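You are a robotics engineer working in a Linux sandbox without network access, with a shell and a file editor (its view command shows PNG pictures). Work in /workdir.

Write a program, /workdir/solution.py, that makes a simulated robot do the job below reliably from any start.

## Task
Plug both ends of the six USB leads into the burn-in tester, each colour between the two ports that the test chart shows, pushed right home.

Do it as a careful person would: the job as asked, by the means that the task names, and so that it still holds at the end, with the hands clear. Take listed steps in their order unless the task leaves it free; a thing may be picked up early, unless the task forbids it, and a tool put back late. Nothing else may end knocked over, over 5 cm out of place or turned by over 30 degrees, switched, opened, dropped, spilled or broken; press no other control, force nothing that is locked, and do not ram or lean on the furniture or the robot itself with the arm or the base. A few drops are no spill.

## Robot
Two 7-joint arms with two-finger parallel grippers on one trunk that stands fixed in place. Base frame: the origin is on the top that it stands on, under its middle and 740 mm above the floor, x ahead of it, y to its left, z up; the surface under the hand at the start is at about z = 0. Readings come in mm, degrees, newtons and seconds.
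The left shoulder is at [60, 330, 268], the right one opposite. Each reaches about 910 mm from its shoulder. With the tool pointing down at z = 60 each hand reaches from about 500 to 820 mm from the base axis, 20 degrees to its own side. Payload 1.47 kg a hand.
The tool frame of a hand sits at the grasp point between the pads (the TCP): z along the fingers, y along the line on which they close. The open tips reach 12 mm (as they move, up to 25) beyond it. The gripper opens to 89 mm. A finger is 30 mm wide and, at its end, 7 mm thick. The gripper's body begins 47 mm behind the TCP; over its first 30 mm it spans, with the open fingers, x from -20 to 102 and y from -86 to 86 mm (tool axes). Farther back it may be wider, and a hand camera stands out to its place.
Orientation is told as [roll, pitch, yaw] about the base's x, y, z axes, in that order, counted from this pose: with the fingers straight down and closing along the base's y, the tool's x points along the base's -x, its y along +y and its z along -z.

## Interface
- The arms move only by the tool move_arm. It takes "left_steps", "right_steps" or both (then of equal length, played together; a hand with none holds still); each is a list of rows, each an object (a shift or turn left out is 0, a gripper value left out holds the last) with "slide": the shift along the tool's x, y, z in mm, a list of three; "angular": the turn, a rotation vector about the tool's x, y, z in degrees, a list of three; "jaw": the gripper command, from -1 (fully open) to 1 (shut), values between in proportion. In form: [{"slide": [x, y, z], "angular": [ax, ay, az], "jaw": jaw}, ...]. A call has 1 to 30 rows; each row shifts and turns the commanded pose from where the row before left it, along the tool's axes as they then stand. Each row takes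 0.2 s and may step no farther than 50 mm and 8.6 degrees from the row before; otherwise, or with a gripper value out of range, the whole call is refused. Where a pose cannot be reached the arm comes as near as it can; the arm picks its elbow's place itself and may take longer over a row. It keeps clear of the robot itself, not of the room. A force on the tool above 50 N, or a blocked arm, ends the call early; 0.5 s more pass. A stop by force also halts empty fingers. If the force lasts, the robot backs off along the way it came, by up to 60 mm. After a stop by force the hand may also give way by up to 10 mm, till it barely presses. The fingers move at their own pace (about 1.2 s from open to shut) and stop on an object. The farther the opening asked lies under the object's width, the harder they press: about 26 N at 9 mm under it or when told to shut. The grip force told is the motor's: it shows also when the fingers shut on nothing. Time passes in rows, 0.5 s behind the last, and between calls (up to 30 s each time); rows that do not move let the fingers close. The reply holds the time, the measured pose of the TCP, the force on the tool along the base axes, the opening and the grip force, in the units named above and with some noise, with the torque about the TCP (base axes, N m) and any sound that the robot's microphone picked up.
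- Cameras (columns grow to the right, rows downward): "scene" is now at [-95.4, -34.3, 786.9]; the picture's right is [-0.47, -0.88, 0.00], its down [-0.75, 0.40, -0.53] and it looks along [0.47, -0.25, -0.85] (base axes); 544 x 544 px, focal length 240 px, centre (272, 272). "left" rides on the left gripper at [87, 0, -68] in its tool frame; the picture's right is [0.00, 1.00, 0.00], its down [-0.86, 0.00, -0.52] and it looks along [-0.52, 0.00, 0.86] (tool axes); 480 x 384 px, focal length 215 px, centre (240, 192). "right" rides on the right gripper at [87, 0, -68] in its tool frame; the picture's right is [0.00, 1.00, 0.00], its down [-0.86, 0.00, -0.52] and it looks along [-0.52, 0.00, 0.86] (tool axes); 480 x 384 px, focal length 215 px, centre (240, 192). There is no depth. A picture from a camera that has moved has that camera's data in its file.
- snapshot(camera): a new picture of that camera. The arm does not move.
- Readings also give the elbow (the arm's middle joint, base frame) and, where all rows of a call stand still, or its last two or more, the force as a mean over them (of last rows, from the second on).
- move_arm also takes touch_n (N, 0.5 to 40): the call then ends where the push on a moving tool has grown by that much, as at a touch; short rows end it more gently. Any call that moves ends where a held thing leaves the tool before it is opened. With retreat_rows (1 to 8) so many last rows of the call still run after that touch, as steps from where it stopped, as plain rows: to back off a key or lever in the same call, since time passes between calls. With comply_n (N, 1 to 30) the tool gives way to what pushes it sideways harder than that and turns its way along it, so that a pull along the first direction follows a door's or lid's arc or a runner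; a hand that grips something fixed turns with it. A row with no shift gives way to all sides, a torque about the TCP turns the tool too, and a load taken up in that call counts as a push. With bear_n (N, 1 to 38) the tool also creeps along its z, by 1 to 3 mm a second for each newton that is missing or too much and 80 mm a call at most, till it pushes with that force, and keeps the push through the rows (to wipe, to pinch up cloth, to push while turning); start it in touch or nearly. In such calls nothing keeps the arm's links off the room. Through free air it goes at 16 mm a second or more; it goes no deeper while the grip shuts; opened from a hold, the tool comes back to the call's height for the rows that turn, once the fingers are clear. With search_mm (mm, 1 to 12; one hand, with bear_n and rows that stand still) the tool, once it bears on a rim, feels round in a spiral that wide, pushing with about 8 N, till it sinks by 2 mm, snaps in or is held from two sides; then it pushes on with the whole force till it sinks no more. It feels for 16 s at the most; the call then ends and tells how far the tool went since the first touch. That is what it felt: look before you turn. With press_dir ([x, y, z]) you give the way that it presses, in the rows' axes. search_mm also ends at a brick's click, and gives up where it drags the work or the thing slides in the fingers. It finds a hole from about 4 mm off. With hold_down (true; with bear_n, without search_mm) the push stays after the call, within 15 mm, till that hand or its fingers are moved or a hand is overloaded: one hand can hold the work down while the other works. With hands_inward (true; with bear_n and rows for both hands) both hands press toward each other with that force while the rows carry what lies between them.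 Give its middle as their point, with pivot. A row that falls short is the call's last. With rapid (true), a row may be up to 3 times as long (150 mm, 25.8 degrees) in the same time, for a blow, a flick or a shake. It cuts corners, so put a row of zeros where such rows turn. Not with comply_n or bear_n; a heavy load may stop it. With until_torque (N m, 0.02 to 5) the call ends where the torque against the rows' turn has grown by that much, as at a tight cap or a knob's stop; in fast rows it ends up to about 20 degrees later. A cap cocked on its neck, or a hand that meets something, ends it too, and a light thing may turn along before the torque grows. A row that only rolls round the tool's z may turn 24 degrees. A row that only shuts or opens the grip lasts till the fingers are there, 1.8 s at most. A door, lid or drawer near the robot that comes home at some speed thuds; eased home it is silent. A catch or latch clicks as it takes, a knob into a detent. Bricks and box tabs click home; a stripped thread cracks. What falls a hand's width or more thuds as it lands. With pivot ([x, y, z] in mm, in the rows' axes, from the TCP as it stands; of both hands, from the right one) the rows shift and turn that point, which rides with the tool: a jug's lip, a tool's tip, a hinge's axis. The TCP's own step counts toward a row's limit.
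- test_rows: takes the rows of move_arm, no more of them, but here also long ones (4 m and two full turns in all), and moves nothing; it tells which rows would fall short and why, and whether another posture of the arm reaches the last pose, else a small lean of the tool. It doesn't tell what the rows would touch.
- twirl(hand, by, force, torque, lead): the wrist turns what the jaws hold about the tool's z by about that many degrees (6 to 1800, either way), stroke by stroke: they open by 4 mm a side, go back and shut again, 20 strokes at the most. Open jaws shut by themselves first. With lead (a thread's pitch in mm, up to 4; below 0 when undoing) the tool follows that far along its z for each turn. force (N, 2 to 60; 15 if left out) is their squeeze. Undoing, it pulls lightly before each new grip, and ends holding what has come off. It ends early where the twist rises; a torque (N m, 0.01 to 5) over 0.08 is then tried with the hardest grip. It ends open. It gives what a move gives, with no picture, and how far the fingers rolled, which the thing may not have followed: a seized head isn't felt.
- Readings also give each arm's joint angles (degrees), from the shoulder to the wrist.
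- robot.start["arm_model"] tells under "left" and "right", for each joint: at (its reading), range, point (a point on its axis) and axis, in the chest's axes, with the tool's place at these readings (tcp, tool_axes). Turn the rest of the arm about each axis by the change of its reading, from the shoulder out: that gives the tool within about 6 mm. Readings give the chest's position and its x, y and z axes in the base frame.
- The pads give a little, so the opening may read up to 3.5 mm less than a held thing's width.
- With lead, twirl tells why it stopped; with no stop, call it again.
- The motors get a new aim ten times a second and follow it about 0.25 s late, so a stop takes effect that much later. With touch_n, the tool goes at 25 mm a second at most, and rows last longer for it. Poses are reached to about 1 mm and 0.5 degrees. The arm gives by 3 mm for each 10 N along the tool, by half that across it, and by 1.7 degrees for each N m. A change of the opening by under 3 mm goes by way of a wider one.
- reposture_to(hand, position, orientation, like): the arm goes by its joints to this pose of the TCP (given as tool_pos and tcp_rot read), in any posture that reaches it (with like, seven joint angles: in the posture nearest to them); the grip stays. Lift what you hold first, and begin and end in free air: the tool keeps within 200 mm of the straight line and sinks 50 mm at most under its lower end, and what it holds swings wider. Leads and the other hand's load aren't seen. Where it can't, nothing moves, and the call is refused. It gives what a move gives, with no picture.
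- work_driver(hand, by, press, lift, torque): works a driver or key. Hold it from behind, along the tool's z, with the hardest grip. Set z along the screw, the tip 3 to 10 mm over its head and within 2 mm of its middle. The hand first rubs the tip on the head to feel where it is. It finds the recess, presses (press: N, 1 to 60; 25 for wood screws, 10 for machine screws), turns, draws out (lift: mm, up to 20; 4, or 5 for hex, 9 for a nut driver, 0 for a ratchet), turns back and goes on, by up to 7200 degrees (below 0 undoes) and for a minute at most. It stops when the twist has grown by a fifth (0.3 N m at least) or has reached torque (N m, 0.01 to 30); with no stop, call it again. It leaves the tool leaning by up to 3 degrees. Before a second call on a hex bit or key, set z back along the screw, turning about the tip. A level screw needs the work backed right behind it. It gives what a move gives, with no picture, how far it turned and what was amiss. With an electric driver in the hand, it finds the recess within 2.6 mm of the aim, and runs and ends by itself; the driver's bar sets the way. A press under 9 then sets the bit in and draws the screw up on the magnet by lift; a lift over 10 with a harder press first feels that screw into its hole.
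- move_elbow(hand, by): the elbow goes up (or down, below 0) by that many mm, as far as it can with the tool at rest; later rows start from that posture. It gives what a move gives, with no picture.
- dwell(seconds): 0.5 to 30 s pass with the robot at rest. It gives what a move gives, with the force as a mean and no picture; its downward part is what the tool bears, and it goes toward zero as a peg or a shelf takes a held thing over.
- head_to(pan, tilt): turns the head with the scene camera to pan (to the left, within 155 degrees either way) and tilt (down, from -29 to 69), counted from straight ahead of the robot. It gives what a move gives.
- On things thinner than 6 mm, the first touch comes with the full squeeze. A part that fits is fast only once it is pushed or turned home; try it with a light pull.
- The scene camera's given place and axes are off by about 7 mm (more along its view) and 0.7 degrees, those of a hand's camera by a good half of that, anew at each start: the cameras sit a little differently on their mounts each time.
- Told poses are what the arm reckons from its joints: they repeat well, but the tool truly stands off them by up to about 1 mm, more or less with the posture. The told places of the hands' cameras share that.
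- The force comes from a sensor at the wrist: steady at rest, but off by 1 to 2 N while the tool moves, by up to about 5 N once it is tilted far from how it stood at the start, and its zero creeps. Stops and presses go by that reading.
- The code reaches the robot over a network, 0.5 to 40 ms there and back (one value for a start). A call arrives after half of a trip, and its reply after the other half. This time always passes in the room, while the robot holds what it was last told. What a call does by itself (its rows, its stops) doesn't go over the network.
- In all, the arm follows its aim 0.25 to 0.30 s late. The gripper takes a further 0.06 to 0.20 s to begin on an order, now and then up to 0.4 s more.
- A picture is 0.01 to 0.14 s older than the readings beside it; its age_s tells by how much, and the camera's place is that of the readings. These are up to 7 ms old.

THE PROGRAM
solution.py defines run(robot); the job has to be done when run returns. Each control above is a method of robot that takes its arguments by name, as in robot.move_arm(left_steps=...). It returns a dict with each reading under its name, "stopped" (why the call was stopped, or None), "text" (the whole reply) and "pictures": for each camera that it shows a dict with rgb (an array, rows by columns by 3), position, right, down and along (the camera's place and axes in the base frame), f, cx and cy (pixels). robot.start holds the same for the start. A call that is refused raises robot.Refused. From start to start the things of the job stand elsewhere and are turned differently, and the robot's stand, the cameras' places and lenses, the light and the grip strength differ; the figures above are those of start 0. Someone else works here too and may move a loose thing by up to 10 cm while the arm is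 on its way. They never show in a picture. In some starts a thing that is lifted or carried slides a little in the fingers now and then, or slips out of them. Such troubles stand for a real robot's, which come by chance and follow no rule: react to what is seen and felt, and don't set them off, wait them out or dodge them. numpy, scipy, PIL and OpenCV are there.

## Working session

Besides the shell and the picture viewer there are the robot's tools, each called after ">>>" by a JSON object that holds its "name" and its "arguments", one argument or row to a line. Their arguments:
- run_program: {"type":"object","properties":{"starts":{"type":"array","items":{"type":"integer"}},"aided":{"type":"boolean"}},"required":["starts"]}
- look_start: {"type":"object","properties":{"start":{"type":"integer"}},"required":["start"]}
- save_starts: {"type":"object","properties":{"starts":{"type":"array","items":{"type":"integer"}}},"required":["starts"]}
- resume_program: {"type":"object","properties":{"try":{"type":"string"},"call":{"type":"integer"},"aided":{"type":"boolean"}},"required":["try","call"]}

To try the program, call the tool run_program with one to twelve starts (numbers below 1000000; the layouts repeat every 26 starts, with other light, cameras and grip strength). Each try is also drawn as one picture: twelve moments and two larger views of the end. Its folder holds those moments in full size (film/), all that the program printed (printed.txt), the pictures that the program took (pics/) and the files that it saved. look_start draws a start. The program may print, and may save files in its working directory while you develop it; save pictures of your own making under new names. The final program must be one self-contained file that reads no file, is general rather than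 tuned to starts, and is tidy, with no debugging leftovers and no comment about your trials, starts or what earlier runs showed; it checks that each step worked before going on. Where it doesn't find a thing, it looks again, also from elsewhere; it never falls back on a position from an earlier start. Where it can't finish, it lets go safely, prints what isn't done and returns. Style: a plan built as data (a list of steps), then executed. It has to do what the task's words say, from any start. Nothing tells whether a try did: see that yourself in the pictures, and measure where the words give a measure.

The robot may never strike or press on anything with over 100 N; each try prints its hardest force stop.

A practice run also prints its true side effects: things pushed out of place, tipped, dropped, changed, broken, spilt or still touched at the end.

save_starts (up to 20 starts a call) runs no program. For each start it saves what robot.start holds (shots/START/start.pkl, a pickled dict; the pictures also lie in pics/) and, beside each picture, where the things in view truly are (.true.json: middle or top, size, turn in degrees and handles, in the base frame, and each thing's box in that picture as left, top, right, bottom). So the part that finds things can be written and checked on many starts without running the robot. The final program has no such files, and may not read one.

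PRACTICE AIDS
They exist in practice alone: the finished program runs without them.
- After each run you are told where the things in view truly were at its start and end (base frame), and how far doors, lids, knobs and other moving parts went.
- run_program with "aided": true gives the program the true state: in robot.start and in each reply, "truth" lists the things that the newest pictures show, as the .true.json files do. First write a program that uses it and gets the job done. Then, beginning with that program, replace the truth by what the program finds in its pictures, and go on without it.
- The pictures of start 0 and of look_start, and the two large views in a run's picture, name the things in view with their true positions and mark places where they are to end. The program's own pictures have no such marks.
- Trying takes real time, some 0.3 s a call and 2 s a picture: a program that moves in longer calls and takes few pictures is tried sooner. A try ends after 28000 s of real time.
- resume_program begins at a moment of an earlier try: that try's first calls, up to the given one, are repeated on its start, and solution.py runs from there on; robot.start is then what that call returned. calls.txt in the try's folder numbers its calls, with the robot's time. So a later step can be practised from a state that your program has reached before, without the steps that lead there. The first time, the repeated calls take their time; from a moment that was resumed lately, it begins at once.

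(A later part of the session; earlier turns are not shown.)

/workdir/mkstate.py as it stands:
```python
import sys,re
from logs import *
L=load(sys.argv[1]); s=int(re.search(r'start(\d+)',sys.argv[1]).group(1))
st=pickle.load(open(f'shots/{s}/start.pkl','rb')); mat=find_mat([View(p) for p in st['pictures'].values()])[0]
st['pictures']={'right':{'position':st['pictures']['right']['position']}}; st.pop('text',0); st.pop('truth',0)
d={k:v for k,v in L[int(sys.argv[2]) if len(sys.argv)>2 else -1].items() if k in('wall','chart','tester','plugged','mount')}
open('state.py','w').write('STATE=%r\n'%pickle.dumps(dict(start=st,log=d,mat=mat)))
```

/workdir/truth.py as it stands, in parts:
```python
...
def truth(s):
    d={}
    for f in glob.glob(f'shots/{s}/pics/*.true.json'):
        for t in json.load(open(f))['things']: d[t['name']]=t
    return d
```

```bash
cd /workdir && cat src/p6_leads.py harness.py exp.py logs.py build.sh
```

```text
# ---------------------------------------------------------------- seeing the leads

def ramp(x, low, high):
    return np.clip((x - low) / (high - low), 0, 1)


def camera_tint(views, mat):
    """The colour cast of a camera, from the grey mat."""
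    points = mat + grid(np.arange(-160, 161, 8.0), np.arange(-270, 271, 8.0))
    rgb = np.concatenate([view.sample(points)[view.shows(points)] for view in views]) + 1
    return np.median(rgb / rgb[:, 1:2], axis=0).astype(np.float32)


def bench_pixels(view, room):
    """1 where a picture shows the bench's top, 0 where the hand, the tester, the chart or the wall is before it."""
    rays = view.ray(grid(np.arange(view.rgb.shape[1]), np.arange(view.rgb.shape[0]))[..., :2]).astype(np.float32)
    hidden = (rays[..., 2] > -0.1) | (view.pose.p[1] - rays[..., 1] * view.pose.p[2] / np.minimum(rays[..., 2], -0.1) < room.wall_y + 8)
    for pose, low, high in ((room.tester, (-121.5, -61.5, -50), (121.5, 61.5, 1)), (room.chart, (-213, -4, -3), (213, 310, 1))):
        origin, local = pose.into(view.pose.p), rays @ pose.R + 1e-9
        a, b = (low - origin) / local, (high - origin) / local
        hidden |= np.maximum(np.minimum(a, b).max(2), 0) < np.maximum(a, b).min(2)
    return view.free * ~hidden


def likeness(view, colour, tint, size):
    """How much each pixel looks like a lead of that colour, 0 to 1; `size` pixels is about a plug's length."""
    rgb = cv2.GaussianBlur(view.rgb, (0, 0), 0.6)
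    rgb = rgb / (1 + (tint - 1) * ramp(rgb.min(2, keepdims=True), 250, 215))
    r, g, b = np.moveaxis(rgb / (rgb.max(2, keepdims=True) + 8), -1, 0)
    if colour == "red":
        like = ramp(r - g - 0.7 * np.abs(g - b), 0.14, 0.42)
    elif colour == "yellow":
        like = ramp(np.minimum(g - b - 1.3 * (r - g), 2 * (r - g) + 0.3), 0.04, 0.26) * ramp(r - b, 0.15, 0.35)
    elif colour == "green":
        like = ramp(g - np.maximum(r, b) - 0.4 * np.maximum(b - r, 0), 0.06, 0.24)
    elif colour == "blue":
        like = ramp(b - np.maximum(r, g), 0.03, 0.3)
    else:
        light, square = rgb[..., 1] + 4, np.ones((int(size), int(size)))
        wipe, stricter = (cv2.MORPH_OPEN, np.maximum) if colour == "white" else (cv2.MORPH_CLOSE, np.minimum)
        filled = light[tuple(ndimage.distance_transform_edt(view.bench == 0, None, False, True))]
        usual = cv2.medianBlur(np.minimum(filled, 255).astype(np.uint8), 2 * int(size) + 1) + 0.5
        ground = np.where(view.bench > 0, stricter(usual, cv2.morphologyEx(filled, wipe, square)), cv2.morphologyEx(light, wipe, square))
        tinted = np.maximum.reduce([r - b, 2 * (b - r), 2 * (g - r), 1.5 * (r - g)])
        like = ramp(tinted, 0.45, 0.22) * ramp(light / ground, *((1.08, 1.4) if colour == "white" else (0.9, 0.62)))
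    return (like * view.free).astype(np.float32)


@dataclass
class Lead:
    """A loose lead as it lies: its cable from the slim to the wide plug, and the plugs' rough poses by kind."""
    colour: str
    path: np.ndarray
    plugs: dict
    shown: np.ndarray    # how well the colour shows along the path


def plug_pattern(kind, angle, step):
    """Weights that answer to a plug lying flat with that heading, and not to a mere cable or patch."""
    x, y, _ = np.moveaxis(grid(*[np.arange(-36, 36.1, step)] * 2) @ turn(Z, angle), -1, 0)
    length, width, _ = np.array(kind.body) / 2
    body = np.maximum(np.abs(x) - length, np.abs(y) - width)
    tail = np.maximum(np.abs(x + length + 9) - 9, np.abs(y) - 2.5)
    inside = ramp(body, 1, -1) + ramp(tail, 1, -1) * ramp(body, -1, 1)
    around = ramp(np.minimum(body, tail - 1), 1, 3) * ramp(np.minimum(body, tail), 9, 7) * (np.abs(y) > 4)
    return (inside / inside.sum() - around / around.sum()).astype(np.float32)


def find_lead(colour, like, seen, points):
    """The lead in a map of its colour's likeness over bench points, or None. It may run on where nothing is seen."""
    step, (rows, columns) = points[0, 1, 0] - points[0, 0, 0], like.shape
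    angles = np.arange(0, 360, 15)
    answers = {kind: np.stack([cv2.filter2D(like, -1, plug_pattern(kind, a, step)).ravel() for a in angles]) for kind in (SLIM, WIDE)}
    best = {kind: answer.max(0) for kind, answer in answers.items()}
    plug = np.maximum(best[SLIM], best[WIDE])
    cost = np.where(seen, 1.1 - np.minimum(2 * like, 0.8 + 0.2 * like), 0.4).ravel()
    index, hops = np.arange(like.size).reshape(like.shape)[2:-2, 2:-2].ravel(), []
    for down, right in ((0, 1), (1, 0), (1, 1), (1, -1), (1, 2), (1, -2), (2, 1), (2, -1)):
        other = index + down * columns + right
        hops.append((np.hypot(down, right) * step * (cost[index] + cost[other]) / 2, index, other))
    weights, first, second = map(np.concatenate, zip(*hops))
    graph, flat = sparse.csr_matrix((weights, (first, second)), (like.size, like.size)), points.reshape(-1, 3)
    peaks = np.flatnonzero((plug == ndimage.maximum_filter(plug.reshape(rows, columns), 15).ravel()) & (plug > 0.25))
    found = []
    for start in peaks[np.argsort(-plug[peaks])][:4]:
        spent, before = dijkstra(graph, False, start, True, limit=160)
        before = np.where(before < 0, np.arange(like.size), before)
        length, back = norm(flat - flat[before]), before
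        for _ in range(9):
            length, back = length + length[back], back[back]
        merit = plug[start] + np.where(seen.ravel(), plug, 0.1) - spent / 130 - np.maximum(np.abs(length - 272) - 12, 0) / 60
        trail = [int(np.argmax(merit))]
        while trail[-1] != start:
            trail.append(before[trail[-1]])
        found.append((merit.max(), trail))
    if not found or max(found)[0] < 0:
        return None
    trail = max(found)[1]
    if best[WIDE][trail[0]] - 0.7 * best[SLIM][trail[0]] > best[WIDE][trail[-1]] - 0.7 * best[SLIM][trail[-1]]:
        trail.reverse()
    path = ndimage.gaussian_filter1d(flat[trail], 2, axis=0, mode="nearest")
    plugs = {kind: Pose(flat[trail[end]], turn(Z, heading(path[end] - path[inner]))) for kind, end, inner in ((SLIM, 0, 9), (WIDE, -1, -10))}
    return Lead(colour, path, plugs, like.ravel()[trail])


def find_leads(views, colours, tint, room, mat):
    """The loose leads of some colours, from pictures of the whole bench."""
    points = grid(np.arange(-30, mat[0] + 340, 2.0), np.arange(room.wall_y, room.clutter_y + 90, 2.0), 4.0)
    weights = [(view.sample(points, view.bench) > 0.99) * (300 / norm(points - view.pose.p)) ** 6 for view in views]
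    total, leads = sum(weights), {}
    for colour in colours:
        like = sum(weight * view.sample(points, likeness(view, colour, tint, 22)) for view, weight in zip(views, weights))
        lead = find_lead(colour, (like / (total + 1e-3)).astype(np.float32), total > 0.01, points)
        if lead is not None:
            leads[colour] = lead
    return leads


def box_outline(origins, rays, centre, half):
    """How far rays (one row of them per origin) pass outside a box's outline, and the face that each meets."""
    origins = (origins - centre)[:, None]
    size, moment = np.abs(rays) + 1e-6, np.abs(np.cross(origins, rays))
    j, k = [1, 2, 0], [2, 0, 1]
    gaps = (moment - half[j] * size[..., k] - half[k] * size[..., j]) / np.hypot(size[..., j], size[..., k])
    return gaps.max(-1), (-origins * np.sign(rays) - half) / size


class Patch:
    """The pixels round a plug in one picture."""

    def __init__(self, view, like, place, reach, every):
        self.origin, scale = view.pose.p, norm(place - view.pose.p) / view.f
        pixels = grid(np.arange(0, like.shape[1], every), np.arange(0, like.shape[0], every))[..., :2].astype(int).reshape(-1, 2)
        pixels = pixels[np.abs(pixels - view.project(place)).max(1) < 1.8 * reach / scale]
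        pixels = pixels[(norm(np.cross(view.ray(pixels), place - self.origin)) < reach) & (view.free[pixels[:, 1], pixels[:, 0]] > 0)]
        at = pixels[:, 1], pixels[:, 0]
        self.rays, self.like, self.soft = view.ray(pixels).astype(np.float32), like[at], 0.4 * scale * every
        ground = cv2.medianBlur(view.rgb.astype(np.uint8), int(50 / scale) | 1)[at]
        level = 30 + ground.sum() / max(ground.size, 1)
        self.seen = np.c_[np.sqrt(view.rgb[at] / level), 0.15 * self.like]
        self.ground = np.c_[np.sqrt(ground / level), 0 * self.like]

    def cover(self, kind, places, axes):
        """For poses of a plug, how much of each pixel its body, its tail and its shell cover; and their faces."""
        origins, rays = np.einsum("ni,nij->nj", self.origin - places, axes).astype(np.float32), self.rays @ axes.astype(np.float32)
        length = kind.body[0]

        def part(x, size, rounding):
            gap, faces = box_outline(origins, rays, np.float32([x, 0, 0]), np.float32(size) / 2 - np.float32(rounding))
            return 0.5 + 0.5 * np.tanh((rounding - gap) / np.float32(2 * self.soft)), faces

        body, body_faces = part(-length / 2, kind.body, 0.8)
        shell, shell_faces = part(kind.shell[0] / 2, kind.shell, 0.3)
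        shell = np.where(origins[:, :1] > 0, shell, np.minimum(shell, 1 - body))
        tail = np.minimum(part(-length - 6, (20, 6, 6), 3)[0], 1 - body)
        return np.minimum(body, 1 - shell), tail, shell, body_faces, shell_faces

    def match(self, kind, places, axes):
        """How well each pose's outline agrees with the colour, up to 1."""
        body, tail, shell, _, _ = self.cover(kind, places, axes)
        return 2 * ((body + tail) @ self.like) / (((body + tail) ** 2).sum(1) + (1 - 0.8 * shell) @ self.like ** 2 + 1e-6)

    def misfit(self, kind, pose):
        """How the pixels differ from a plug at that pose, each face in its best colour, before the usual ground."""
        body, tail, shell, *faces = (part[0] for part in self.cover(kind, pose.p[None], pose.R[None]))
        parts = np.c_[softmax(faces[0] / (3 * self.soft), 1) * body[:, None], tail, softmax(faces[1] / (3 * self.soft), 1) * shell[:, None]]
        left = self.seen - (1 - parts.sum(1, keepdims=True)) * self.ground
        alike = block_diag(np.eye(4) - 1 / 4, (np.eye(3) - 1 / 3) / 4) * 0.02 * body.sum() + 0.01 * np.eye(7)
        left = left - parts @ np.linalg.solve(parts.T @ parts + alike, parts.T @ left)
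        return (left / (0.006 + (left ** 2).sum(1, keepdims=True)) ** 0.3).ravel()


def refine_plug(patches, kind, pose, freedom=np.eye(6), spread=(10, 10, 10, 40, 40, 40)):
    """Fits a plug's pose to patches, moving it only by the rows of `freedom`. Also gives what is left unexplained."""
    def residuals(x):
        moved = pose.nudged(x @ freedom)
        return np.concatenate([patch.misfit(kind, moved) for patch in patches] + [x @ freedom / spread])

    x, probes = np.zeros(len(freedom)), np.diag(np.where(freedom[:, :3].any(1), 0.1, 0.5))
    now = residuals(x)
    for _ in range(14):
        slopes = np.column_stack([(residuals(x + probe) - now) / probe.max() for probe in probes])
        step = -np.linalg.solve(slopes.T @ slopes, slopes.T @ now)
        after, k = min(((residuals(x + k * step), k) for k in (0.4, 1, 2.5)), key=lambda pair: pair[0] @ pair[0])
        if after @ after > 0.999 * (now @ now):
            break
        x, now = x + k * step, after
    return pose.nudged(x @ freedom), float(now @ now)


def plug_places(views, likes, points, count):
    """Those of a block of points (planes, rows, columns) that all pictures show inside a plug-sized spot."""
    answers = []
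    for view, like in zip(views, likes):
        scale = view.f / norm(points.mean((0, 1, 2)) - view.pose.p)
        spot = cv2.GaussianBlur(like, (0, 0), 4.5 * scale) - 0.6 * cv2.GaussianBlur(like, (0, 0), 14 * scale)
        flat = points.reshape(-1, *points.shape[2:])
        answers.append(np.where(view.shows(flat), view.sample(flat, spot), 0.2).reshape(points.shape[:3]))
    answer = (np.min(answers, 0) + np.mean(answers, 0)) / 2
    peaks = (answer == ndimage.maximum_filter(answer, 7)) & (answer > max(0.24, 0.7 * answer.max()))
    return points[peaks][np.argsort(-answer[peaks])][:count]


def find_plug(views, likes, kinds, points, turns):
    """The plug among some points, starting from some orientations: its kind, its pose and how well it matches.

    The pose has its origin where the shell leaves the body, x toward the tip and y across the width.
    """
    found = []
    for place in plug_places(views, likes, points, 3):
        rough, fine = ([Patch(view, like, place, 26, every) for view, like in zip(views, likes)] for every in (3, 1))
        fits = []
        for kind in kinds:
            places = place + turns[:, :, 0] * kind.body[0] / 2
            scores = sum(patch.match(kind, places, turns) for patch in rough)
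            for _ in range(2 if len(turns) < 100 else 4):
                i = np.argmax(scores)
                fits.append((kind, *refine_plug(fine, kind, Pose(places[i], turns[i]))))
                scores[np.einsum("nij,ij->n", turns, turns[i]) > 2.3] = -1
        kind, pose, _ = min(fits, key=lambda fit: fit[2])
        found.append((kind, pose, np.mean([patch.match(kind, pose.p[None], pose.R[None])[0] for patch in fine if patch.like.size > 300])))
    return max(found, key=lambda fit: fit[2], default=(None, None, 0.0))


FLAT_TURNS = np.array([turn(Z, yaw) for yaw in range(0, 360, 10)])
ALL_TURNS = np.array([turn(Z, yaw) @ turn(Y, dip) @ turn(X, roll) for dip, every in ((-25, 30), (0, 20), (25, 20), (50, 30), (75, 60))
                      for yaw in range(0, 360, every) for roll in (-45, 0, 45, 90)])


import pickle, time, traceback
np.set_printoptions(precision=1, suppress=True, linewidth=200)
LOG=[]; TRUTH={}; TAG=['']
class Spy:
    def __init__(s, r): s.r=r; s.start=r.start; s.Refused=r.Refused; s.note(r.start); s.t=0
    def note(s, d):
        for t in d.get('truth',[]) or []: TRUTH[t['name']]=t
        s.t=d.get('time_s',getattr(s,'t',0))
    def __getattr__(s, n):
        f=getattr(s.r,n)
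        def g(**k):
            d=f(**k); s.note(d); s.last=d; s.n=s.__dict__.get('n',0)+1
            if 'right_tool_pos' in d:
                with open('trace.txt','a') as o: print(s.n,round(s.t,1),TAG[0],n,{a:(len(b) if 'steps' in a else np.round(b,1).tolist()) for a,b in k.items() if a not in('hand','press_dir')},'->',d['right_tool_pos'],d['right_tcp_rot'],'q',[round(a) for a in d['right_joint angles']],'F',d.get('right_mean force',d['right_wrist_force']),'w',d['right_width'],d.get('heard',''),d.get('stopped') or '',{a:b for a,b in d.items() if not a.startswith(('left','right','chest','head','text','truth','pictures','time_s','stopped','heard'))} or '',file=o)
            if d.get('stopped') and 'as much as was asked' not in d['stopped'] and 'search_mm' not in k: print('  STOP',round(s.t),n,d['stopped'][:150],d.get('right_tool_pos'),[round(a) for a in d.get('right_joint angles',[])],d.get('right_wrist_force'))
            if n=='reposture_to' and np.abs(np.array(d['right_joint angles'])-k['like']).max()>25: print('  REPOSTURE off',np.round(k['like']),np.round(d['right_joint angles']))
            return d
        return g
_look=Arm.look
def _logged(self):
    v=_look(self); d=self.robot.last
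    room=self.room; P=lambda p:None if p is None else (p.p,p.R)
    LOG.append(dict(pictures={'right':dict(d['pictures']['right'],rgb=None)},truth=d.get('truth'),cam='right',tag=TAG[0]+' %d'%self.robot.t,reply={k:x for k,x in self.reply.items() if k.startswith('right')},
        shift=self.camera_shift,mount=self.mount,free=np.packbits(v.free>0),tester=P(room.tester),chart=P(room.chart),wall=room.wall_y,plugged=list(room.plugged)))
    v.index=len(LOG)-1
    with open('log.pkls','ab') as f: pickle.dump(LOG[-1],f)
    return v
Arm.look=_logged
def tr(*keys):
    for n,t in TRUTH.items():
        if any(k in n for k in keys) and 'lead' not in n: print('   T',n,t['centre'],t.get('yaw'),t.get('tilt'),t.get('foot_top_z'))
def resumed(robot, run, start):
    """Bench from an earlier run's log (embedded by mkstate.py)."""
    S=pickle.loads(STATE); robot=Spy(robot); now=robot.dwell(seconds=.5); robot.start=S['start']
    b=Bench.__new__(Bench); b.robot=robot; d=S['log']
    b.room=Room(d['wall'],d['wall']+654,0.,Pose(*d['chart']),Pose(*d['tester']),d['plugged']); b.mat=S['mat']
    b.arm=Arm(robot,b.room); b.arm.reply=now; b.arm.aim=b.arm.pose; b.arm.mount=d['mount']
    b.columns={(c,k):k.labels.index(l) for k,ls in ((WIDE,'123456'),(SLIM,'CAEBFD')) for c,l in zip(COLOURS,ls)}
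    return b
def run(robot):
    robot=Spy(robot); b=Bench(robot)
    for f in (b.park_left_arm,b.read_chart,b.find_tester,b.calibrate):
        TAG[0]=f.__name__; f()
    T=b.room.tester
    print('SURVEY',robot.n,'tester',T.p,round(heading(T.R[:,0]),1),''.join(k.labels[i] for (c,k),i in b.columns.items()))
    TAG[0]='over'
    for dx,dy in ((200,170),(30,170),(-150,170),(-150,-170),(30,-170),(200,-170)):
        try: b.photograph([sight(b.mat+(dx,dy,0),320,0,s,a)] for s in (0,-15,-30,-40) for a in (0,-60))
        except NoWay: print('no view',dx,dy)
    for n,t in sorted([(n,t) for n,t in TRUTH.items() if n.endswith(('wide plug','slim plug'))],key=lambda a:(a[0][-9:],a[1]['centre'][1])):
        TAG[0]=n
        try: b.photograph([sight(np.array(t['centre']),d,0,s,a) for a in A] for d in (160,200) for s in (-5,-25,-45) for A in ((-65,65),(-110,0),(0,110),(-130,-50)))
        except NoWay: print('no view',n,t['centre'])
import pickle,glob
from lib import *
def load(prefix):
    run=sorted(glob.glob('runs/%s'%prefix) or glob.glob('runs/%s*'%prefix))[-1]; L=[]
    with open(run+'/log.pkls','rb') as f:
        while True:
            try: L.append(pickle.load(f))
            except EOFError: break
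    files=sorted(glob.glob(run+'/pics/*_right.png'),key=lambda f:int(f.split('/')[-1].split('_')[0]))[-len(L):]
    for d,f in zip(L,files):
        if d['pictures']['right']['rgb'] is None: d['pictures']['right']=Lazy(d['pictures']['right'],file=f)
    return L
class Lazy(dict):
    def __getitem__(s,k): return cv2.imread(s.get('file'))[...,::-1].copy() if k=='rgb' else s.get(k)
def view(d,mount=None):
    v=View(d['pictures']['right'],d['shift'],d['mount'] if mount is None else mount)
    v.free=np.unpackbits(d['free']).reshape(384,480).astype(np.float32); return v
def room(d):
    r=Room(d['wall'],d['wall']+654,0.,Pose(*d['chart']),d['tester'] and Pose(*d['tester']),d['plugged']); return r
def save(f,im): cv2.imwrite(f,np.clip(im[...,::-1] if im.ndim==3 else im,0,255).astype(np.uint8))
np.set_printoptions(precision=1, suppress=True, linewidth=200)
#!/bin/bash
# build.sh [extra files]: concatenates src parts
cd /workdir; cat src/p*.py > lib.py; cat src/p*.py "$@" > solution.py
```

```bash
cd /workdir && cat show.py trc.py mkstate.py t_plug.py t_leads.py truth.py; ls runs; ls runs/013_start0
```

```text
import sys
from logs import *
L=load(sys.argv[1])
cols=int(sys.argv[2]);s=float(sys.argv[3]); idx=[]
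for a in sys.argv[4:]:
    if ':' in a: i,j=a.split(':'); idx+=list(range(len(L)))[int(i or 0):int(j) if j else None]
    elif a.lstrip('-').isdigit(): idx.append(int(a)%len(L))
    else: idx+=[k for k,d in enumerate(L) if a in d['tag']]
ims=[]
for k in idx or range(len(L)):
    d=L[k];im=d['pictures']['right']['rgb'][...,::-1].copy()
    im=cv2.resize(im,(int(480*s),int(384*s)),interpolation=cv2.INTER_CUBIC if s>=1 else cv2.INTER_AREA)
    cv2.putText(im,f"{k} {d['tag']}",(3,14),0,.5,(255,0,255),1); ims.append(im)
while len(ims)%cols: ims.append(ims[0]*0)
cv2.imwrite('tmp/a.png',np.vstack([np.hstack(ims[i:i+cols]) for i in range(0,len(ims),cols)]))
import sys,re,glob
for l in open(sorted(glob.glob('runs/%s'%sys.argv[1]))[-1]+'/trace.txt'):
    l=re.sub(r"\.\d\b","",l) if len(sys.argv)<3 else l
    l=l.replace("'right_steps'","n").replace("'position': ","").replace("'orientation': ","").replace(", ",",").replace("move_arm","mv").replace("'","")
    print(l.rstrip()[:230])
import sys,re
from logs import *
L=load(sys.argv[1]); s=int(re.search(r'start(\d+)',sys.argv[1]).group(1))
st=pickle.load(open(f'shots/{s}/start.pkl','rb')); mat=find_mat([View(p) for p in st['pictures'].values()])[0]
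st['pictures']={'right':{'position':st['pictures']['right']['position']}}; st.pop('text',0); st.pop('truth',0)
d={k:v for k,v in L[int(sys.argv[2]) if len(sys.argv)>2 else -1].items() if k in('wall','chart','tester','plugged','mount')}
open('state.py','w').write('STATE=%r\n'%pickle.dumps(dict(start=st,log=d,mat=mat)))
from logs import *
import sys,time
E={}
for s in (0,1,2,3,4,5,7,11):
    A=load('013_start%d'%s); T={t['name']:t for d in A for t in d['truth']}; R=room(A[-1])
    tint=camera_tint([view(d) for d in A if d['tag'].startswith('over')],np.array([R.chart.p[0]-188,R.wall_y+347,0]))
    for c in COLOURS:
        for k in (WIDE,SLIM):
            n=f'{c} {k.name} plug'; V=[view(d) for d in A if d['tag'].startswith(n)]
            if len(V)<2: continue
            for v in V: v.bench=bench_pixels(v,R); v.free=v.bench
            g=T[n]; ce=np.array(g['centre']); t=time.time()
            likes=[likeness(v,c,tint,40) for v in V]
            pts=np.stack([grid(np.arange(-30,31,2.)+ce[0],np.arange(-30,31,2.)+ce[1],z) for z in np.arange(2,30,2.)])
            kind,P,sc=find_plug(V,likes,(WIDE,SLIM),pts,ALL_TURNS if len(sys.argv)>1 else FLAT_TURNS)
            if kind is None: print(s,n,'none'); continue
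            G=Pose(ce,turn(Z,g['yaw']+(90 if k is WIDE else -90))@turn(Y,90-g['tilt']))
            e=np.r_[G.into(P.out([(k.shell[0]-k.body[0])/2,0,0])),np.degrees(rotvec(G.R.T@P.R)),sc*100,time.time()-t]
            if kind is not k or norm(e[:3])>3 or abs(e[3])>20 or abs(e[4:6]).max()>8: print(s,n,kind.name,e)
            else: E.setdefault(n,[]).append(e)
for n,e in E.items(): print(n,len(e),np.mean(e,0),np.std(e,0)[:7])
from logs import *
import sys,time
COL={'red':(255,0,0),'yellow':(255,255,0),'green':(0,255,0),'blue':(0,128,255),'white':(255,255,255),'black':(255,0,255)}
def show(V,leads,mat,R):
    pts=grid(np.arange(mat[0]+340,mat[0]-340,-1.6),np.arange(mat[1]+380,mat[1]-380,-1.6),4).transpose(1,0,2)
    W=[(v.sample(pts,v.bench)>0.99)*(300/norm(pts-v.pose.p))**6 for v in V]
    im=(sum(w[...,None]*v.sample(pts) for v,w in zip(V,W))/(sum(W)[...,None]+1e-3)).astype(np.uint8).copy()
    P=lambda p:np.int32(np.c_[(mat[1]+380-p[:,1])/1.6,(mat[0]+340-p[:,0])/1.6])
    for c,l in leads.items():
        for q in P(l.path[::5]): cv2.circle(im,q.tolist(),1,COL[c])
        for k,p in l.plugs.items(): cv2.circle(im,P(p.p[None])[0].tolist(),13 if k is WIDE else 8,COL[c])
    return im
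if __name__=='__main__':
  ims=[]
  for run in sorted(glob.glob('runs/'+sys.argv[1]+'*')):
    A=load(run[5:]); L=[d for d in A if d['tag'].startswith('over')][:6]; V=[view(d) for d in L]
    if not L: continue
    T={t['name']:t for d in A for t in d['truth'] or []}; R=room(L[0]); t=time.time()
    for v in V: v.bench=bench_pixels(v,R)
    mat=np.array([R.chart.p[0]-188,R.wall_y+347,0]); tint=camera_tint(V,mat)
    leads=find_leads(V,COLOURS,tint,R,mat); out=[]
    for c in COLOURS:
        for k in (WIDE,SLIM):
            g=T.get(f'{c} {k.name} plug')
            out.append('--' if c not in leads else '?' if not g else '%d/%d'%(norm(leads[c].plugs[k].p+toward(g['yaw']+(90 if k is WIDE else -90))*k.shell[0]/2-g['centre']),wrap(heading(leads[c].plugs[k].R[:,0])-g['yaw']-(90 if k is WIDE else -90))))
    print(run,round(time.time()-t,1),*out); ims.append(show(V,leads,mat,R))
  while len(ims)%4: ims.append(ims[0]*0)
  save('tmp/a.png',np.vstack([np.hstack([cv2.resize(i,(475,425)) for i in ims[i:i+4]]) for i in range(0,len(ims),4)]))
import json,glob,pickle
def truth(s):
    d={}
    for f in glob.glob(f'shots/{s}/pics/*.true.json'):
        for t in json.load(open(f))['things']: d[t['name']]=t
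    return d
003_start2
004_start2
005_start2
006_start2
007_start2
008_start0
009_start1
009_start3
009_start4
009_start6
009_start8
009_start9
010_start15
010_start20
010_start9
011_start20
012_start20
013_start0
013_start1
013_start10
013_start11
013_start2
013_start3
013_start4
013_start5
013_start6
013_start7
013_start8
013_start9
calls.txt
film
film.png
log.pkls
pics
printed.txt
solution.py
trace.txt
```

```bash
cd /workdir && ./build.sh && time python3 t_leads.py 013_ && cp tmp/a.png tmp/mosaics.png
```

```text
runs/013_start0 3.9 1/0 1/0 1/-1 2/-1 1/0 1/0 0/0 1/-2 3/0 2/-3 1/-1 0/-3
runs/013_start1 3.2 1/0 1/-8 0/-2 1/1 2/0 2/0 1/-6 0/-1 1/-1 3/-1 271/-175 268/160
runs/013_start10 3.7 2/-2 1/-1 1/3 1/-1 2/-4 1/-6 1/0 1/0 1/0 1/-3 1/-6 2/2
runs/013_start11 3.8 1/-1 1/-1 0/0 0/-4 1/-1 1/-2 1/2 1/-3 4/-2 1/0 4/-13 ?
runs/013_start2 3.6 0/-1 2/-3 1/-1 2/-2 1/2 1/-5 1/-1 1/-1 1/0 2/-3 2/-6 1/2
runs/013_start3 3.3 1/-3 1/-4 1/-2 3/0 1/2 2/-4 1/-3 1/1 2/-5 0/-2 4/-11 19/-2
runs/013_start4 3.2 1/1 1/1 2/-3 1/1 1/1 1/1 1/0 1/-1 2/-2 2/-3 5/-14 7/2
runs/013_start5 3.4 1/-2 1/-1 1/-4 1/0 1/-2 0/-2 2/-2 2/-2 1/-2 2/0 4/-10 1/-3
runs/013_start7 3.4 1/-2 0/-2 2/-4 1/0 2/-1 2/-2 1/-2 0/-2 1/0 3/0 270/-174 269/163
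runs/013_start8 3.3 1/1 1/0 1/-2 1/1 1/-1 0/-4 0/0 0/-1 0/2 1/-1 3/-11 2/-5
runs/013_start9 3.4 0/0 1/0 1/-2 2/-3 1/0 3/-2 1/0 1/-1 0/-3 1/1 1/-6 1/1
real	0m40.709s
user	0m39.042s
sys	0m1.680s
```

View /workdir/tmp/mosaics.png

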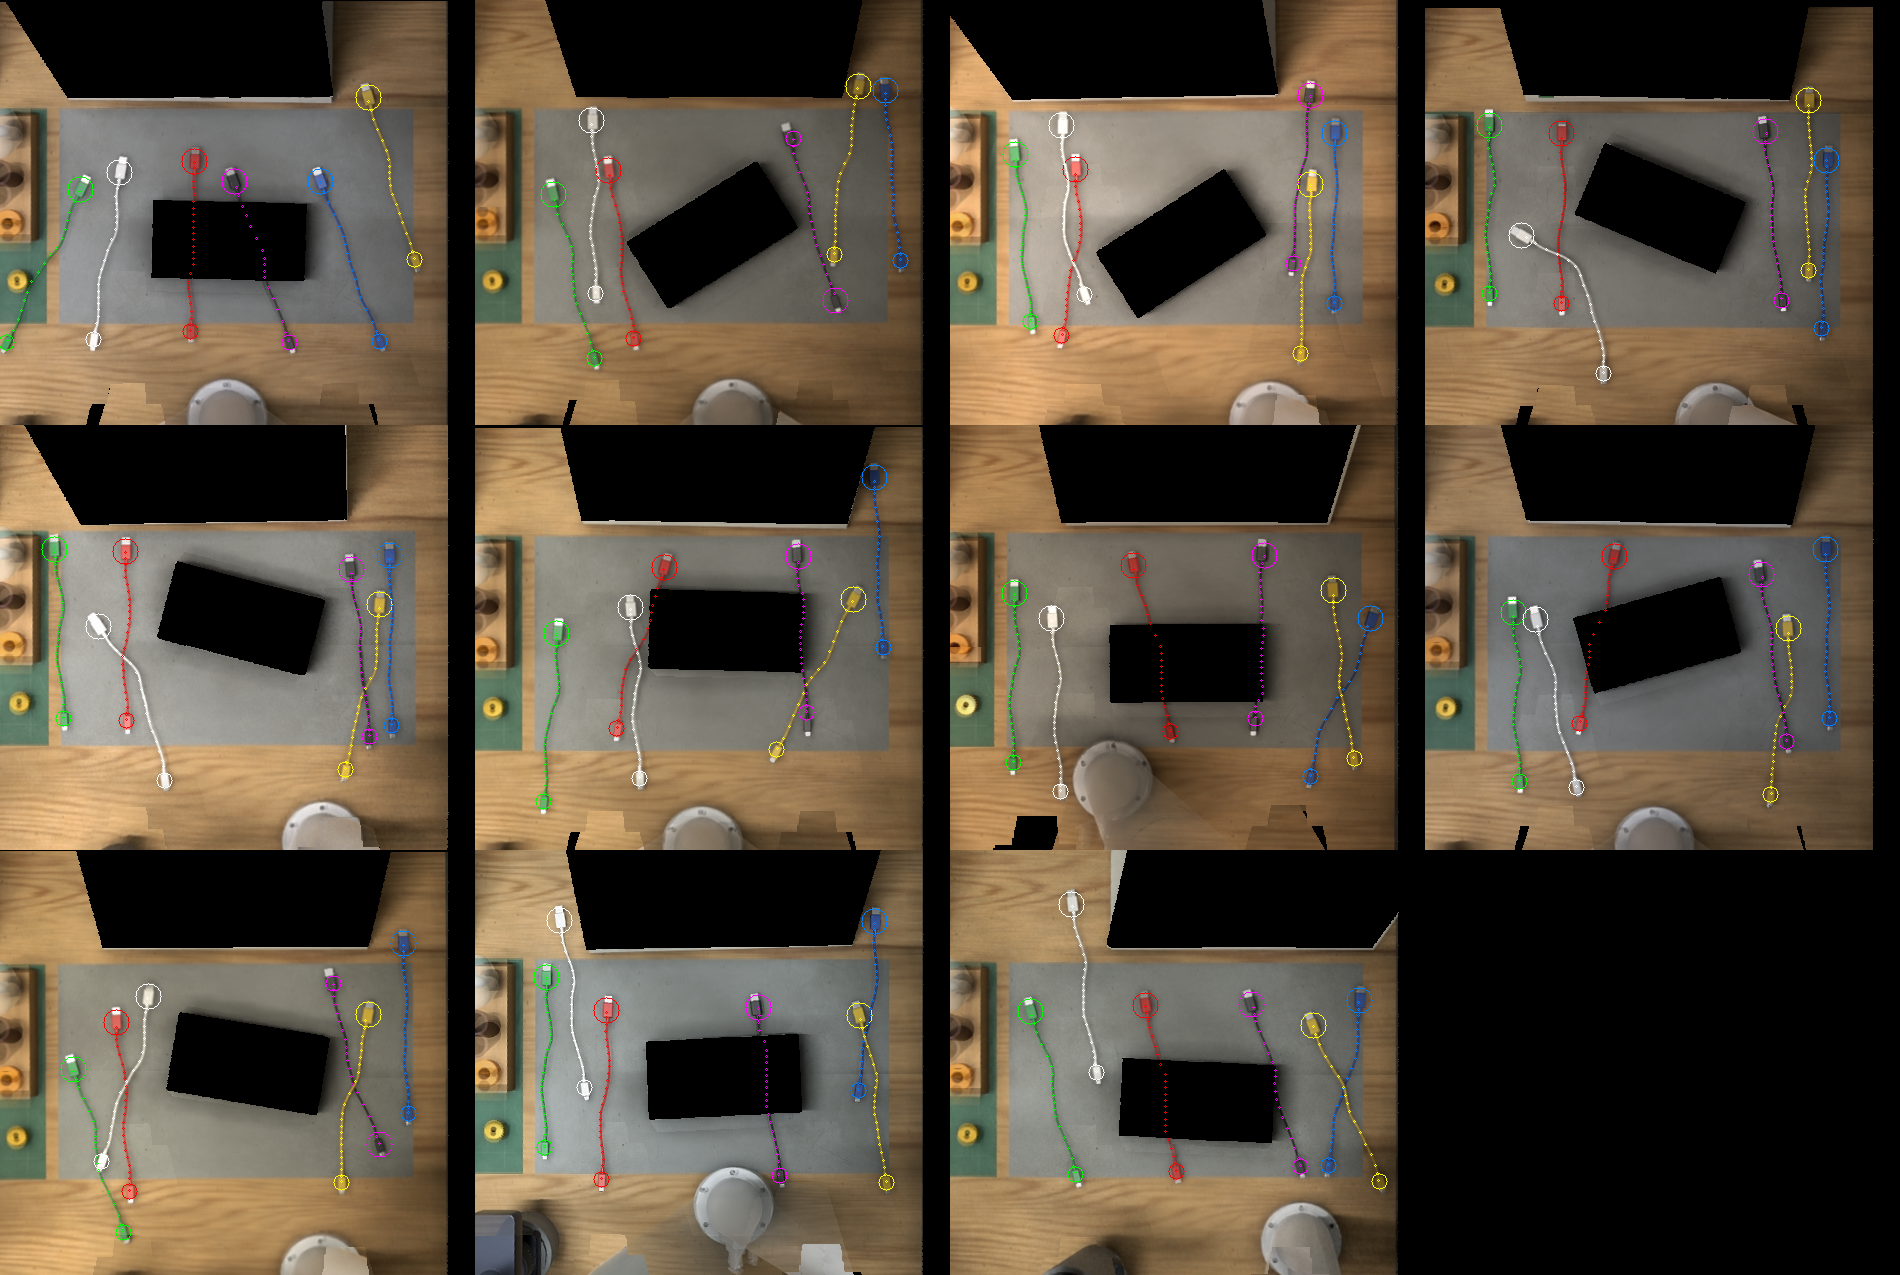

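```bash
cd /workdir && ls runs/008_start0 runs/012_start20; head -c 3500 runs/008_start0/printed.txt; echo; tail -40 runs/008_start0/solution.py; python3 -c "
from truth import truth
for s in (0,4,1,8,9):
    for n,t in truth(s).items():
        if 'tester' in n or 'red' in n: print(s,{k:v for k,v in t.items() if k not in ('box',)})
" | cut -c1-330
```

```text
runs/008_start0:
calls.txt
film
film.png
log.pkl
pics
printed.txt
solution.py

runs/012_start20:
calls.txt
film
film.png
pics
printed.txt
solution.py
trace.txt
snap 0    T red wide plug [476.0, -279.0, 4.0] -91.0 90 [0.0, 9.0]
   T red slim plug [194.0, -273.0, 4.0] -91.0 90 [0.0, 7.0]
raw 0.9s t 13.2 r [470.0, -279.8, 26.5] [-0.1, 0.1, 179.0] F [0.3, 0.2, 0.2] w 16.0 25.9 q [0, 12, 7, 141, -3, 27, 10] 
snap 1    T red wide plug [476.0, -280.0, 4.0] -91.0 90 [0.0, 9.0]
   T red slim plug [194.0, -273.0, 4.0] -91.0 90 [0.0, 7.0]
   T burn-in tester [343.0, -333.0, 26.0] -91.0 0 [1.0, 51.0]
mv 0.8s t 14.0 r [469.6, -279.8, 29.5] [-0.1, 0.1, 179.0] F [0.5, 0.0, -0.2] w 16.0 25.5 q [-1, 12, 7, 141, -3, 27, 10] 
mv 2.2s t 15.8 r [465.7, -254.4, 29.2] [0.1, -0.2, -166.1] F [-2.4, -1.3, -0.5] w 16.0 25.7 q [0, 12, 10, 141, -5, 28, 0] 
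mv 2.4s t 17.5 r [461.0, -230.3, 28.3] [0.0, -0.3, -151.1] F [-5.1, -3.3, -0.7] w 16.0 25.8 q [0, 12, 13, 141, -6, 28, -10] 
snap 2    T red wide plug [466.0, -228.0, 6.0] -61.0 89 [2.0, 11.0]
   T red slim plug [194.0, -273.0, 4.0] -91.0 90 [0.0, 7.0]
   T burn-in tester [343.0, -333.0, 26.0] -91.0 0 [1.0, 52.0]
mv 2.5s t 19.3 r [457.6, -206.6, 28.3] [-0.2, -0.8, -136.3] F [-5.9, -4.2, -1.0] w 16.0 26.0 q [1, 13, 16, 139, -8, 29, -21] 
mv 2.9s t 21.1 r [453.3, -183.7, 26.8] [-0.5, -0.8, -121.3] F [-7.7, -7.6, -1.0] w 16.0 25.8 q [1, 14, 19, 139, -10, 29, -31] 
snap 3    T red wide plug [456.0, -179.0, 5.0] -31.0 89 [0.0, 9.0]
   T red slim plug [202.0, -272.0, 4.0] -90.0 90 [0.0, 7.0]
mv 3.2s t 22.9 r [449.8, -169.6, 26.6] [-0.9, -1.3, -110.3] F [-3.2, -4.7, 1.7] w 16.0 25.5 q [1, 15, 21, 138, -11, 30, -39] stopped in row 6 (right hand): the force on the tool changed by as much as was asked; the 
mv 1.7s t 24.2 r [447.6, -167.0, 26.9] [-1.3, -2.1, -107.9] F [-4.9, -4.1, 2.3] w 16.0 26.3 q [1, 15, 21, 137, -12, 32, -40] stopped in row 4 (right hand): the force on the tool changed by as much as was asked; the 
snap 4    T red wide plug [448.0, -162.0, 5.0] -18.0 88 [-1.0, 10.0]
   T red slim plug [211.0, -270.0, 4.0] -93.0 90 [0.0, 7.0]
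mv 1.3s t 25.4 r [447.2, -166.7, 27.0] [-1.5, -2.3, -108.2] F [-4.6, -4.3, 2.3] w 16.0 25.8 q [1, 15, 21, 137, -12, 32, -40] stopped in row 3 (right hand): the force on the tool changed by as much as was asked; the 
mv 1.6s t 26.6 r [446.7, -165.9, 26.9] [-1.3, -2.5, -108.3] F [-5.4, -4.6, 3.0] w 16.0 25.9 q [2, 15, 21, 137, -12, 32, -39] stopped in row 3 (right hand): the force on the tool changed by as much as was asked; the 
snap 5    T red wide plug [448.0, -161.0, 5.0] -18.0 87 [-1.0, 10.0]
   T red slim plug [211.0, -270.0, 4.0] -93.0 90 [0.0, 7.0]
raw 1.6s t 28.6 r [446.2, -167.0, 27.0] [-1.3, -2.6, -108.3] F [0.2, 0.1, -0.1] w 26.0 0.1 q [1, 15, 21, 137, -12, 32, -39] 
mv 0.7s t 30.4 r [463.2, -74.7, 194.8] [-0.9, -1.7, -116.9] F [0.0, 0.1, 0.0] w 26.0 0.0 q [6, 5, 27, 116, -3, 61, -29] 
mv 1.2s t 33.1 r [376.5, -224.8, 250.2] [1.6, 18.9, 162.5] F [0.0, -0.1, -0.3] w 26.0 0.1 q [-4, -44, 27, 152, 7, 54, 33] 
snap 6    T red wide plug [448.0, -164.0, 4.0] -31.0 90 [0.0, 9.0]
   T red slim plug [211.0, -270.0, 4.0] -93.0 90 [0.0, 7.0]
   T black wide plug [443.0, -339.0, 5.0] -71.0 93 [0.0, 10.0]
mv 0.8s t 34.7 r [384.8, -325.6, 122.2] [0.9, -1.6, -177.9] F [0.1, 0.1, -0.2] w 26.0 0.0 q [-7, -18, 9, 153, 2, 46, -3] 
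mv 1.9s t 37.9 r [384.3, -326.3, 77.4] [0.9, -1.6, -178.0] F [-0.6, 0.2, 1.1] w 26.0 0.2 q [-8, -11, 9, 156, 1, 36, -2] stopped in row 13 (right hand): the force on the tool changed by as much as was asked; the
raw 1.0s t 39.3 r [384.3, -326.3, 77.3] [0.9, -1.6, -178.0] F [0.2, 0.0, -0.1] w 0.0 20.8 q [-8, -11, 9, 156, 1
        r=s.r.snapshot(camera=c); 
        d=dict(s.last); d.update(r); d['tag']=tag; d['cam']=c
        s.log.append(d); pickle.dump(s.log,open('log.pkl','wb'))
        print('snap',len(s.log)-1,end=' ')
        return r
    def camat(s,h,c,R,**kw):
        return s.go(h,np.array(c)-R@np.array([87,0,-68.]),R,**kw)
def tr(r,*keys):
    for t in r.get('truth',[]):
        if any(key in t['name'] for key in keys) and 'lead' not in t['name']: print('   T',t['name'],t['centre'],t.get('yaw'),t.get('tilt'),t.get('foot_top_z'))
def extra(r): print({k:v for k,v in r.items() if not k.startswith(('left','right','chest','head','text','truth','pictures'))})
def bot(robot):
    b=Bot.__new__(Bot); b.r=robot; b.last=robot.dwell(seconds=.5); b.log=[]; b.cmd={h:b.pose(h) for h in('left','right')}; b.quiet=False; return b
def run(robot):
    b=Bot(robot); h='right'; b.quiet=True
    b.go('left',[380,100,340],ori(-30,0))
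    b.go(h,[400,-400,250],ori(90,0),jaw=1-2*26/89)
    b.go(h,[400,-300,250],ori(179,20)); tr(b.snap(h),'red','black','tester')
    R=ori(179,0)
    b.go(h,[470,-279,100],R)
    b.go(h,[470,-279,35],R);b.go(h,[470,-279,26.5],R,step=2,touch_n=3)
    b.quiet=False
    b.jaw(h,0); tr(b.snap(h),'red','tester')
    b.go(h,[470,-279,30],R)
    for i in range(1,9):
        b.go(h,[470-3*i,-279+i*25,30],ori(179+min(i*15,90),0),step=5,turn=3,touch_n=8)
        if i%2==0: tr(b.snap(h),'red','tester')
    b.jaw(h,26)
    b.go(h,[440,-80,200],ori(260,0))
    b.go(h,[400,-250,250],ori(179,20)); tr(b.snap(h),'red','black','tester')
    R=ori(199,0)
    b.go(h,[439,-340.5,120],R)
    b.go(h,[441,-340,26.5],R,step=4,touch_n=3); b.jaw(h,0); tr(b.snap(h),'black','tester')
    for i in range(1,5):
        b.go(h,[441+i*12,-340+i*25,30],ori(199+i*12,0),step=4,turn=3,touch_n=8)
    for i in range(1,7):
        b.go(h,[489-i*5,-240+i*25,30],ori(270,0),step=4,turn=3,touch_n=8)
    b.jaw(h,26)
    b.go(h,[440,-100,200],ori(260,0))
    b.go(h,[400,-250,250],ori(179,20)); tr(b.snap(h),'red','black','tester')
0 {'name': 'red usb lead', 'centre': [333.0, -276.0, 2.0], 'corners': [[215.0, -273.0, 4.0], [451.0, -279.0, 4.0], [451.0, -279.0, 4.0], [215.0, -273.0, 4.0]], 'top_z': 4.0}
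0 {'name': 'red wide plug', 'centre': [476.0, -279.0, 4.0], 'size': [16.0, 8.0, 35.0], 'yaw': -91.0, 'tilt': 90, 'foot_top_z': [0.0, 9.0]}
0 {'name': 'red slim plug', 'centre': [194.0, -273.0, 4.0], 'size': [12.0, 7.0, 29.0], 'yaw': -91.0, 'tilt': 90, 'foot_top_z': [0.0, 7.0]}
4 {'name': 'red usb lead', 'centre': [269.0, -394.0, 2.0], 'corners': [[153.0, -419.0, 4.0], [153.0, -419.0, 4.0], [384.0, -369.0, 4.0], [384.0, -369.0, 4.0]], 'top_z': 4.0}
4 {'name': 'red wide plug', 'centre': [408.0, -364.0, 4.0], 'size': [16.0, 8.0, 35.0], 'yaw': -78.0, 'tilt': 90, 'foot_top_z': [0.0, 9.0]}
4 {'name': 'red slim plug', 'centre': [133.0, -424.0, 4.0], 'size': [12.0, 7.0, 29.0], 'yaw': -78.0, 'tilt': 90, 'foot_top_z': [0.0, 7.0]}
1 {'name': 'red usb lead', 'centre': [319.0, -153.0, 2.0], 'corners': [[203.0, -170.0, 4.0], [203.0, -170.0, 4.0], [436.0, -136.0, 4.0], [436.0, -136.0, 4.0]], 'top_z': 4.0}
1 {'name': 'red wide plug', 'centre': [460.0, -132.0, 4.0], 'size': [16.0, 8.0, 35.0], 'yaw': -81.0, 'tilt': 90, 'foot_top_z': [0.0, 9.0]}
1 {'name': 'red slim plug', 'centre': [182.0, -174.0, 4.0], 'size': [12.0, 7.0, 29.0], 'yaw': -81.0, 'tilt': 90, 'foot_top_z': [0.0, 7.0]}
8 {'name': 'red usb lead', 'centre': [236.0, -124.0, 2.0], 'corners': [[118.0, -119.0, 4.0], [354.0, -128.0, 4.0], [354.0, -128.0, 4.0], [118.0, -119.0, 4.0]], 'top_z': 4.0}
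8 {'name': 'red wide plug', 'centre': [379.0, -128.0, 4.0], 'size': [16.0, 8.0, 35.0], 'yaw': -92.0, 'tilt': 90, 'foot_top_z': [0.0, 9.0]}
8 {'name': 'red slim plug', 'centre': [97.0, -119.0, 4.0], 'size': [12.0, 7.0, 29.0], 'yaw': -92.0, 'tilt': 90, 'foot_top_z': [0.0, 7.0]}
9 {'name': 'red usb lead', 'centre': [302.0, -106.0, 2.0], 'corners': [[186.0, -127.0, 4.0], [186.0, -127.0, 4.0], [418.0, -84.0, 4.0], [418.0, -84.0, 4.0]], 'top_z': 4.0}
9 {'name': 'red wide plug', 'centre': [442.0, -80.0, 4.0], 'size': [16.0, 8.0, 35.0], 'yaw': -80.0, 'tilt': 90, 'foot_top_z': [0.0, 9.0]}
9 {'name': 'red slim plug', 'centre': [165.0, -131.0, 4.0], 'size': [12.0, 7.0, 29.0], 'yaw': -80.0, 'tilt': 90, 'foot_top_z': [0.0, 7.0]}
```

```bash
cd /workdir && (time python3 t_plug.py all > tmp/plug_all.txt 2>&1 &) ; time python3 t_plug.py > tmp/plug_flat.txt 2>&1; cat tmp/plug_flat.txt; sleep 100; cat tmp/plug_all.txt
```

```text
0 red slim plug slim [ 1.2  0.8 -3.5 18.2  3.1  2.4 96.   2.2]
0 yellow wide plug wide [ 1.5  1.2 -2.4 -0.9  4.2  2.1 93.1  2.7]
0 yellow slim plug slim [ 0.   0.3 -3.6  9.3  8.7  4.  97.4  2.1]
0 green wide plug wide [ -10.5   -4.4    3.6  -21.4  -23.4 -157.6   68.6    3.1]
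0 green slim plug slim [ 1.8 -0.9 -3.   6.2 -0.7  0.6 95.2  2.7]
0 white slim plug slim [ 1.9  0.1 -2.9  2.9  2.4  2.2 84.8  2.5]
0 black wide plug wide [ -8.1  -2.6 -10.6 -52.5  23.5   4.2  78.8   8.2]
1 yellow slim plug slim [ 0.2  0.6 -3.8 13.   2.5  0.5 97.5  1.6]
1 green wide plug wide [ 0.  -0.7 -3.1 -3.5  4.   3.1 90.3  4.6]
1 green slim plug slim [ 1.1  1.4 -3.6 13.3  0.7  0.5 94.2  2. ]
1 blue slim plug slim [ 0.5  1.7 -6.2  0.9 11.2  5.4 95.9  2.1]
1 white slim plug slim [ 0.6  1.6 -3.8  3.8  2.5  1.  85.8  3.8]
1 black wide plug wide [-0.3 -3.7 -7.7 56.4  2.7 -6.7 80.4  5.7]
1 black slim plug slim [ 0.   1.9 -1.9 24.3 -4.   5.  84.5  2. ]
2 yellow slim plug wide [ -10.1    0.4   -2.3   -4.5   16.6 -176.4   73.2    2.4]
2 green wide plug wide [-0.4  0.7 -2.5  3.8 21.   7.6 78.6  5.8]
2 green slim plug wide [-3.9  1.6 -1.9 35.9 -2.8  3.8 73.6  4. ]
2 white slim plug slim [ 1.1 -0.5 -2.8  7.   2.4  0.9 88.5  2.8]
2 black wide plug wide [ -11.9   -4.2   -8.   -28.9   -8.1 -172.8   76.3    8.1]
2 black slim plug slim [ 1.6  1.3 -4.2 14.1  3.8  1.2 84.3  3.1]
3 red wide plug wide [ 1.8 -0.4 -3.  -2.3  2.1  0.3 97.7  3.4]
3 red slim plug slim [ 0.5  1.4 -2.7 16.7  2.   1.3 97.1  2.4]
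3 yellow slim plug slim [ 0.4  0.9 -2.9  5.9  3.8  1.2 97.1  1.9]
3 green wide plug wide [ 0.8 -0.4 -3.3 -8.5  9.9  6.6 84.6  4.8]
3 blue slim plug slim [-0.4  1.7 -2.9 19.   3.5  2.1 97.6  2.3]
3 white slim plug slim [ 0.9  0.5 -3.3  9.3  6.8  2.1 89.   2.6]
3 black wide plug wide [ 1.1 -4.4 -6.1 58.8  0.8 -7.4 75.1  4.6]
3 black slim plug wide [-10.4   4.8  -4.   67.6   3.    6.8  71.5   9.9]
4 red slim plug slim [-0.2  1.  -0.2  1.7 -9.1  9.9 96.8  3. ]
4 green slim plug slim [ 0.5  1.2 -2.7  0.   1.7  2.6 90.5  2.8]
4 white slim plug slim [ 1.5  0.9 -2.9  4.5  4.6  1.5 70.2  6.2]
4 black wide plug wide [  1.5  -4.8 -10.   -4.5  15.5  -4.   84.1   6. ]
4 black slim plug wide [  -8.8    0.2   -6.1   -8.   -28.3 -163.6   79.2    8.7]
5 red slim plug slim [ 0.4  1.7 -2.7 18.8  3.   1.8 96.8  3.1]
5 green wide plug wide [ 1.  -1.1 -3.2 -8.9  6.5  3.7 89.4  3.9]
5 green slim plug slim [ 0.9  1.5 -2.9 12.1 -3.6  1.6 90.   1.9]
5 blue slim plug slim [ 1.1  0.4 -3.7  9.9  5.   2.4 97.4  2.5]
5 white slim plug slim [ 2.9  1.7 -3.3  9.2  9.8  1.8 88.2  3.2]
5 black wide plug wide [-11.8  -3.1  -6.  -19.1   6.8  -4.9  73.8   6.4]
5 black slim plug wide [  -7.8    0.5   -4.5    5.1   13.4 -177.    80.7    2.1]
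7 yellow slim plug slim [ 0.5  2.7 -4.1 12.1  4.7  2.5 97.6  2. ]
7 green wide plug wide [-0.   0.6 -1.3 -4.3 12.2  9.9 84.2  4.7]
7 blue slim plug slim [ 0.4  1.  -3.5 11.8  2.7  1.4 97.7  1.8]
7 black wide plug wide [-11.8  -4.7  -9.7  10.    7.7 179.2  78.4   6.6]
11 green slim plug slim [-3.4  1.9 -2.  18.4 -1.2  3.4 81.5  2.5]
11 blue slim plug slim [ 0.8  0.7 -3.4  6.1  3.2  4.8 89.9  2.1]
11 black wide plug wide [ 0.5 -3.6 -5.9 64.3 -1.2 -5.3 72.7  6.2]
red wide plug 7 [ 0.6 -0.  -1.5 -1.7  1.5  0.8 97.8  2.6] [0.3 0.3 0.5 0.7 0.9 0.4 0.3]
blue wide plug 7 [ 1.1 -0.  -1.3 -4.  -1.5  1.8 97.2  3.2] [0.6 0.3 0.8 4.6 2.1 0.7 0.9]
blue slim plug 3 [ 0.2  0.4 -2.1 10.3 -0.1  0.9 94.5  2.7] [0.2 1.  0.5 4.9 1.7 0.8 2.5]
white wide plug 8 [ 0.3  0.1 -2.3  0.3  0.7  0.3 86.5  2.7] [0.3 0.6 0.5 1.6 1.3 0.6 0.9]
black slim plug 1 [ 0.9 -0.1 -2.7  9.8 -2.8  1.4 91.6  2.2] [0. 0. 0. 0. 0. 0. 0.]
red slim plug 4 [ 0.7  0.3 -2.5  8.8  0.4  0.8 95.8  2.7] [0.7 0.5 0.3 1.5 1.  0.4 0.7]
yellow wide plug 7 [ 0.8  0.  -1.8 -0.5  0.2  0.5 96.4  2.9] [0.6 0.4 0.3 2.7 0.8 0.4 0.9]
green slim plug 2 [-0.8  1.  -2.4  8.6 -2.1 -0.4 90.7  2. ] [0.4 0.4 0.  0.1 0.1 0.4 1.4]
yellow slim plug 3 [ 0.6  0.8 -2.5 11.2  0.5  1.9 93.2  2.3] [0.7 0.5 0.3 6.  4.  1.  6.2]
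green wide plug 2 [ 0.5 -1.  -1.6 -4.8  3.4  2.6 93.5  3.3] [0.1 0.  0.3 1.2 1.6 1.6 2.4]
white slim plug 2 [ 0.7 -0.1 -2.4  3.3  2.3  1.5 85.2  3. ] [0.4 0.2 0.2 5.8 0.9 0.7 2.5]
real	5m23.958s
user	5m16.507s
sys	0m1.212s
```

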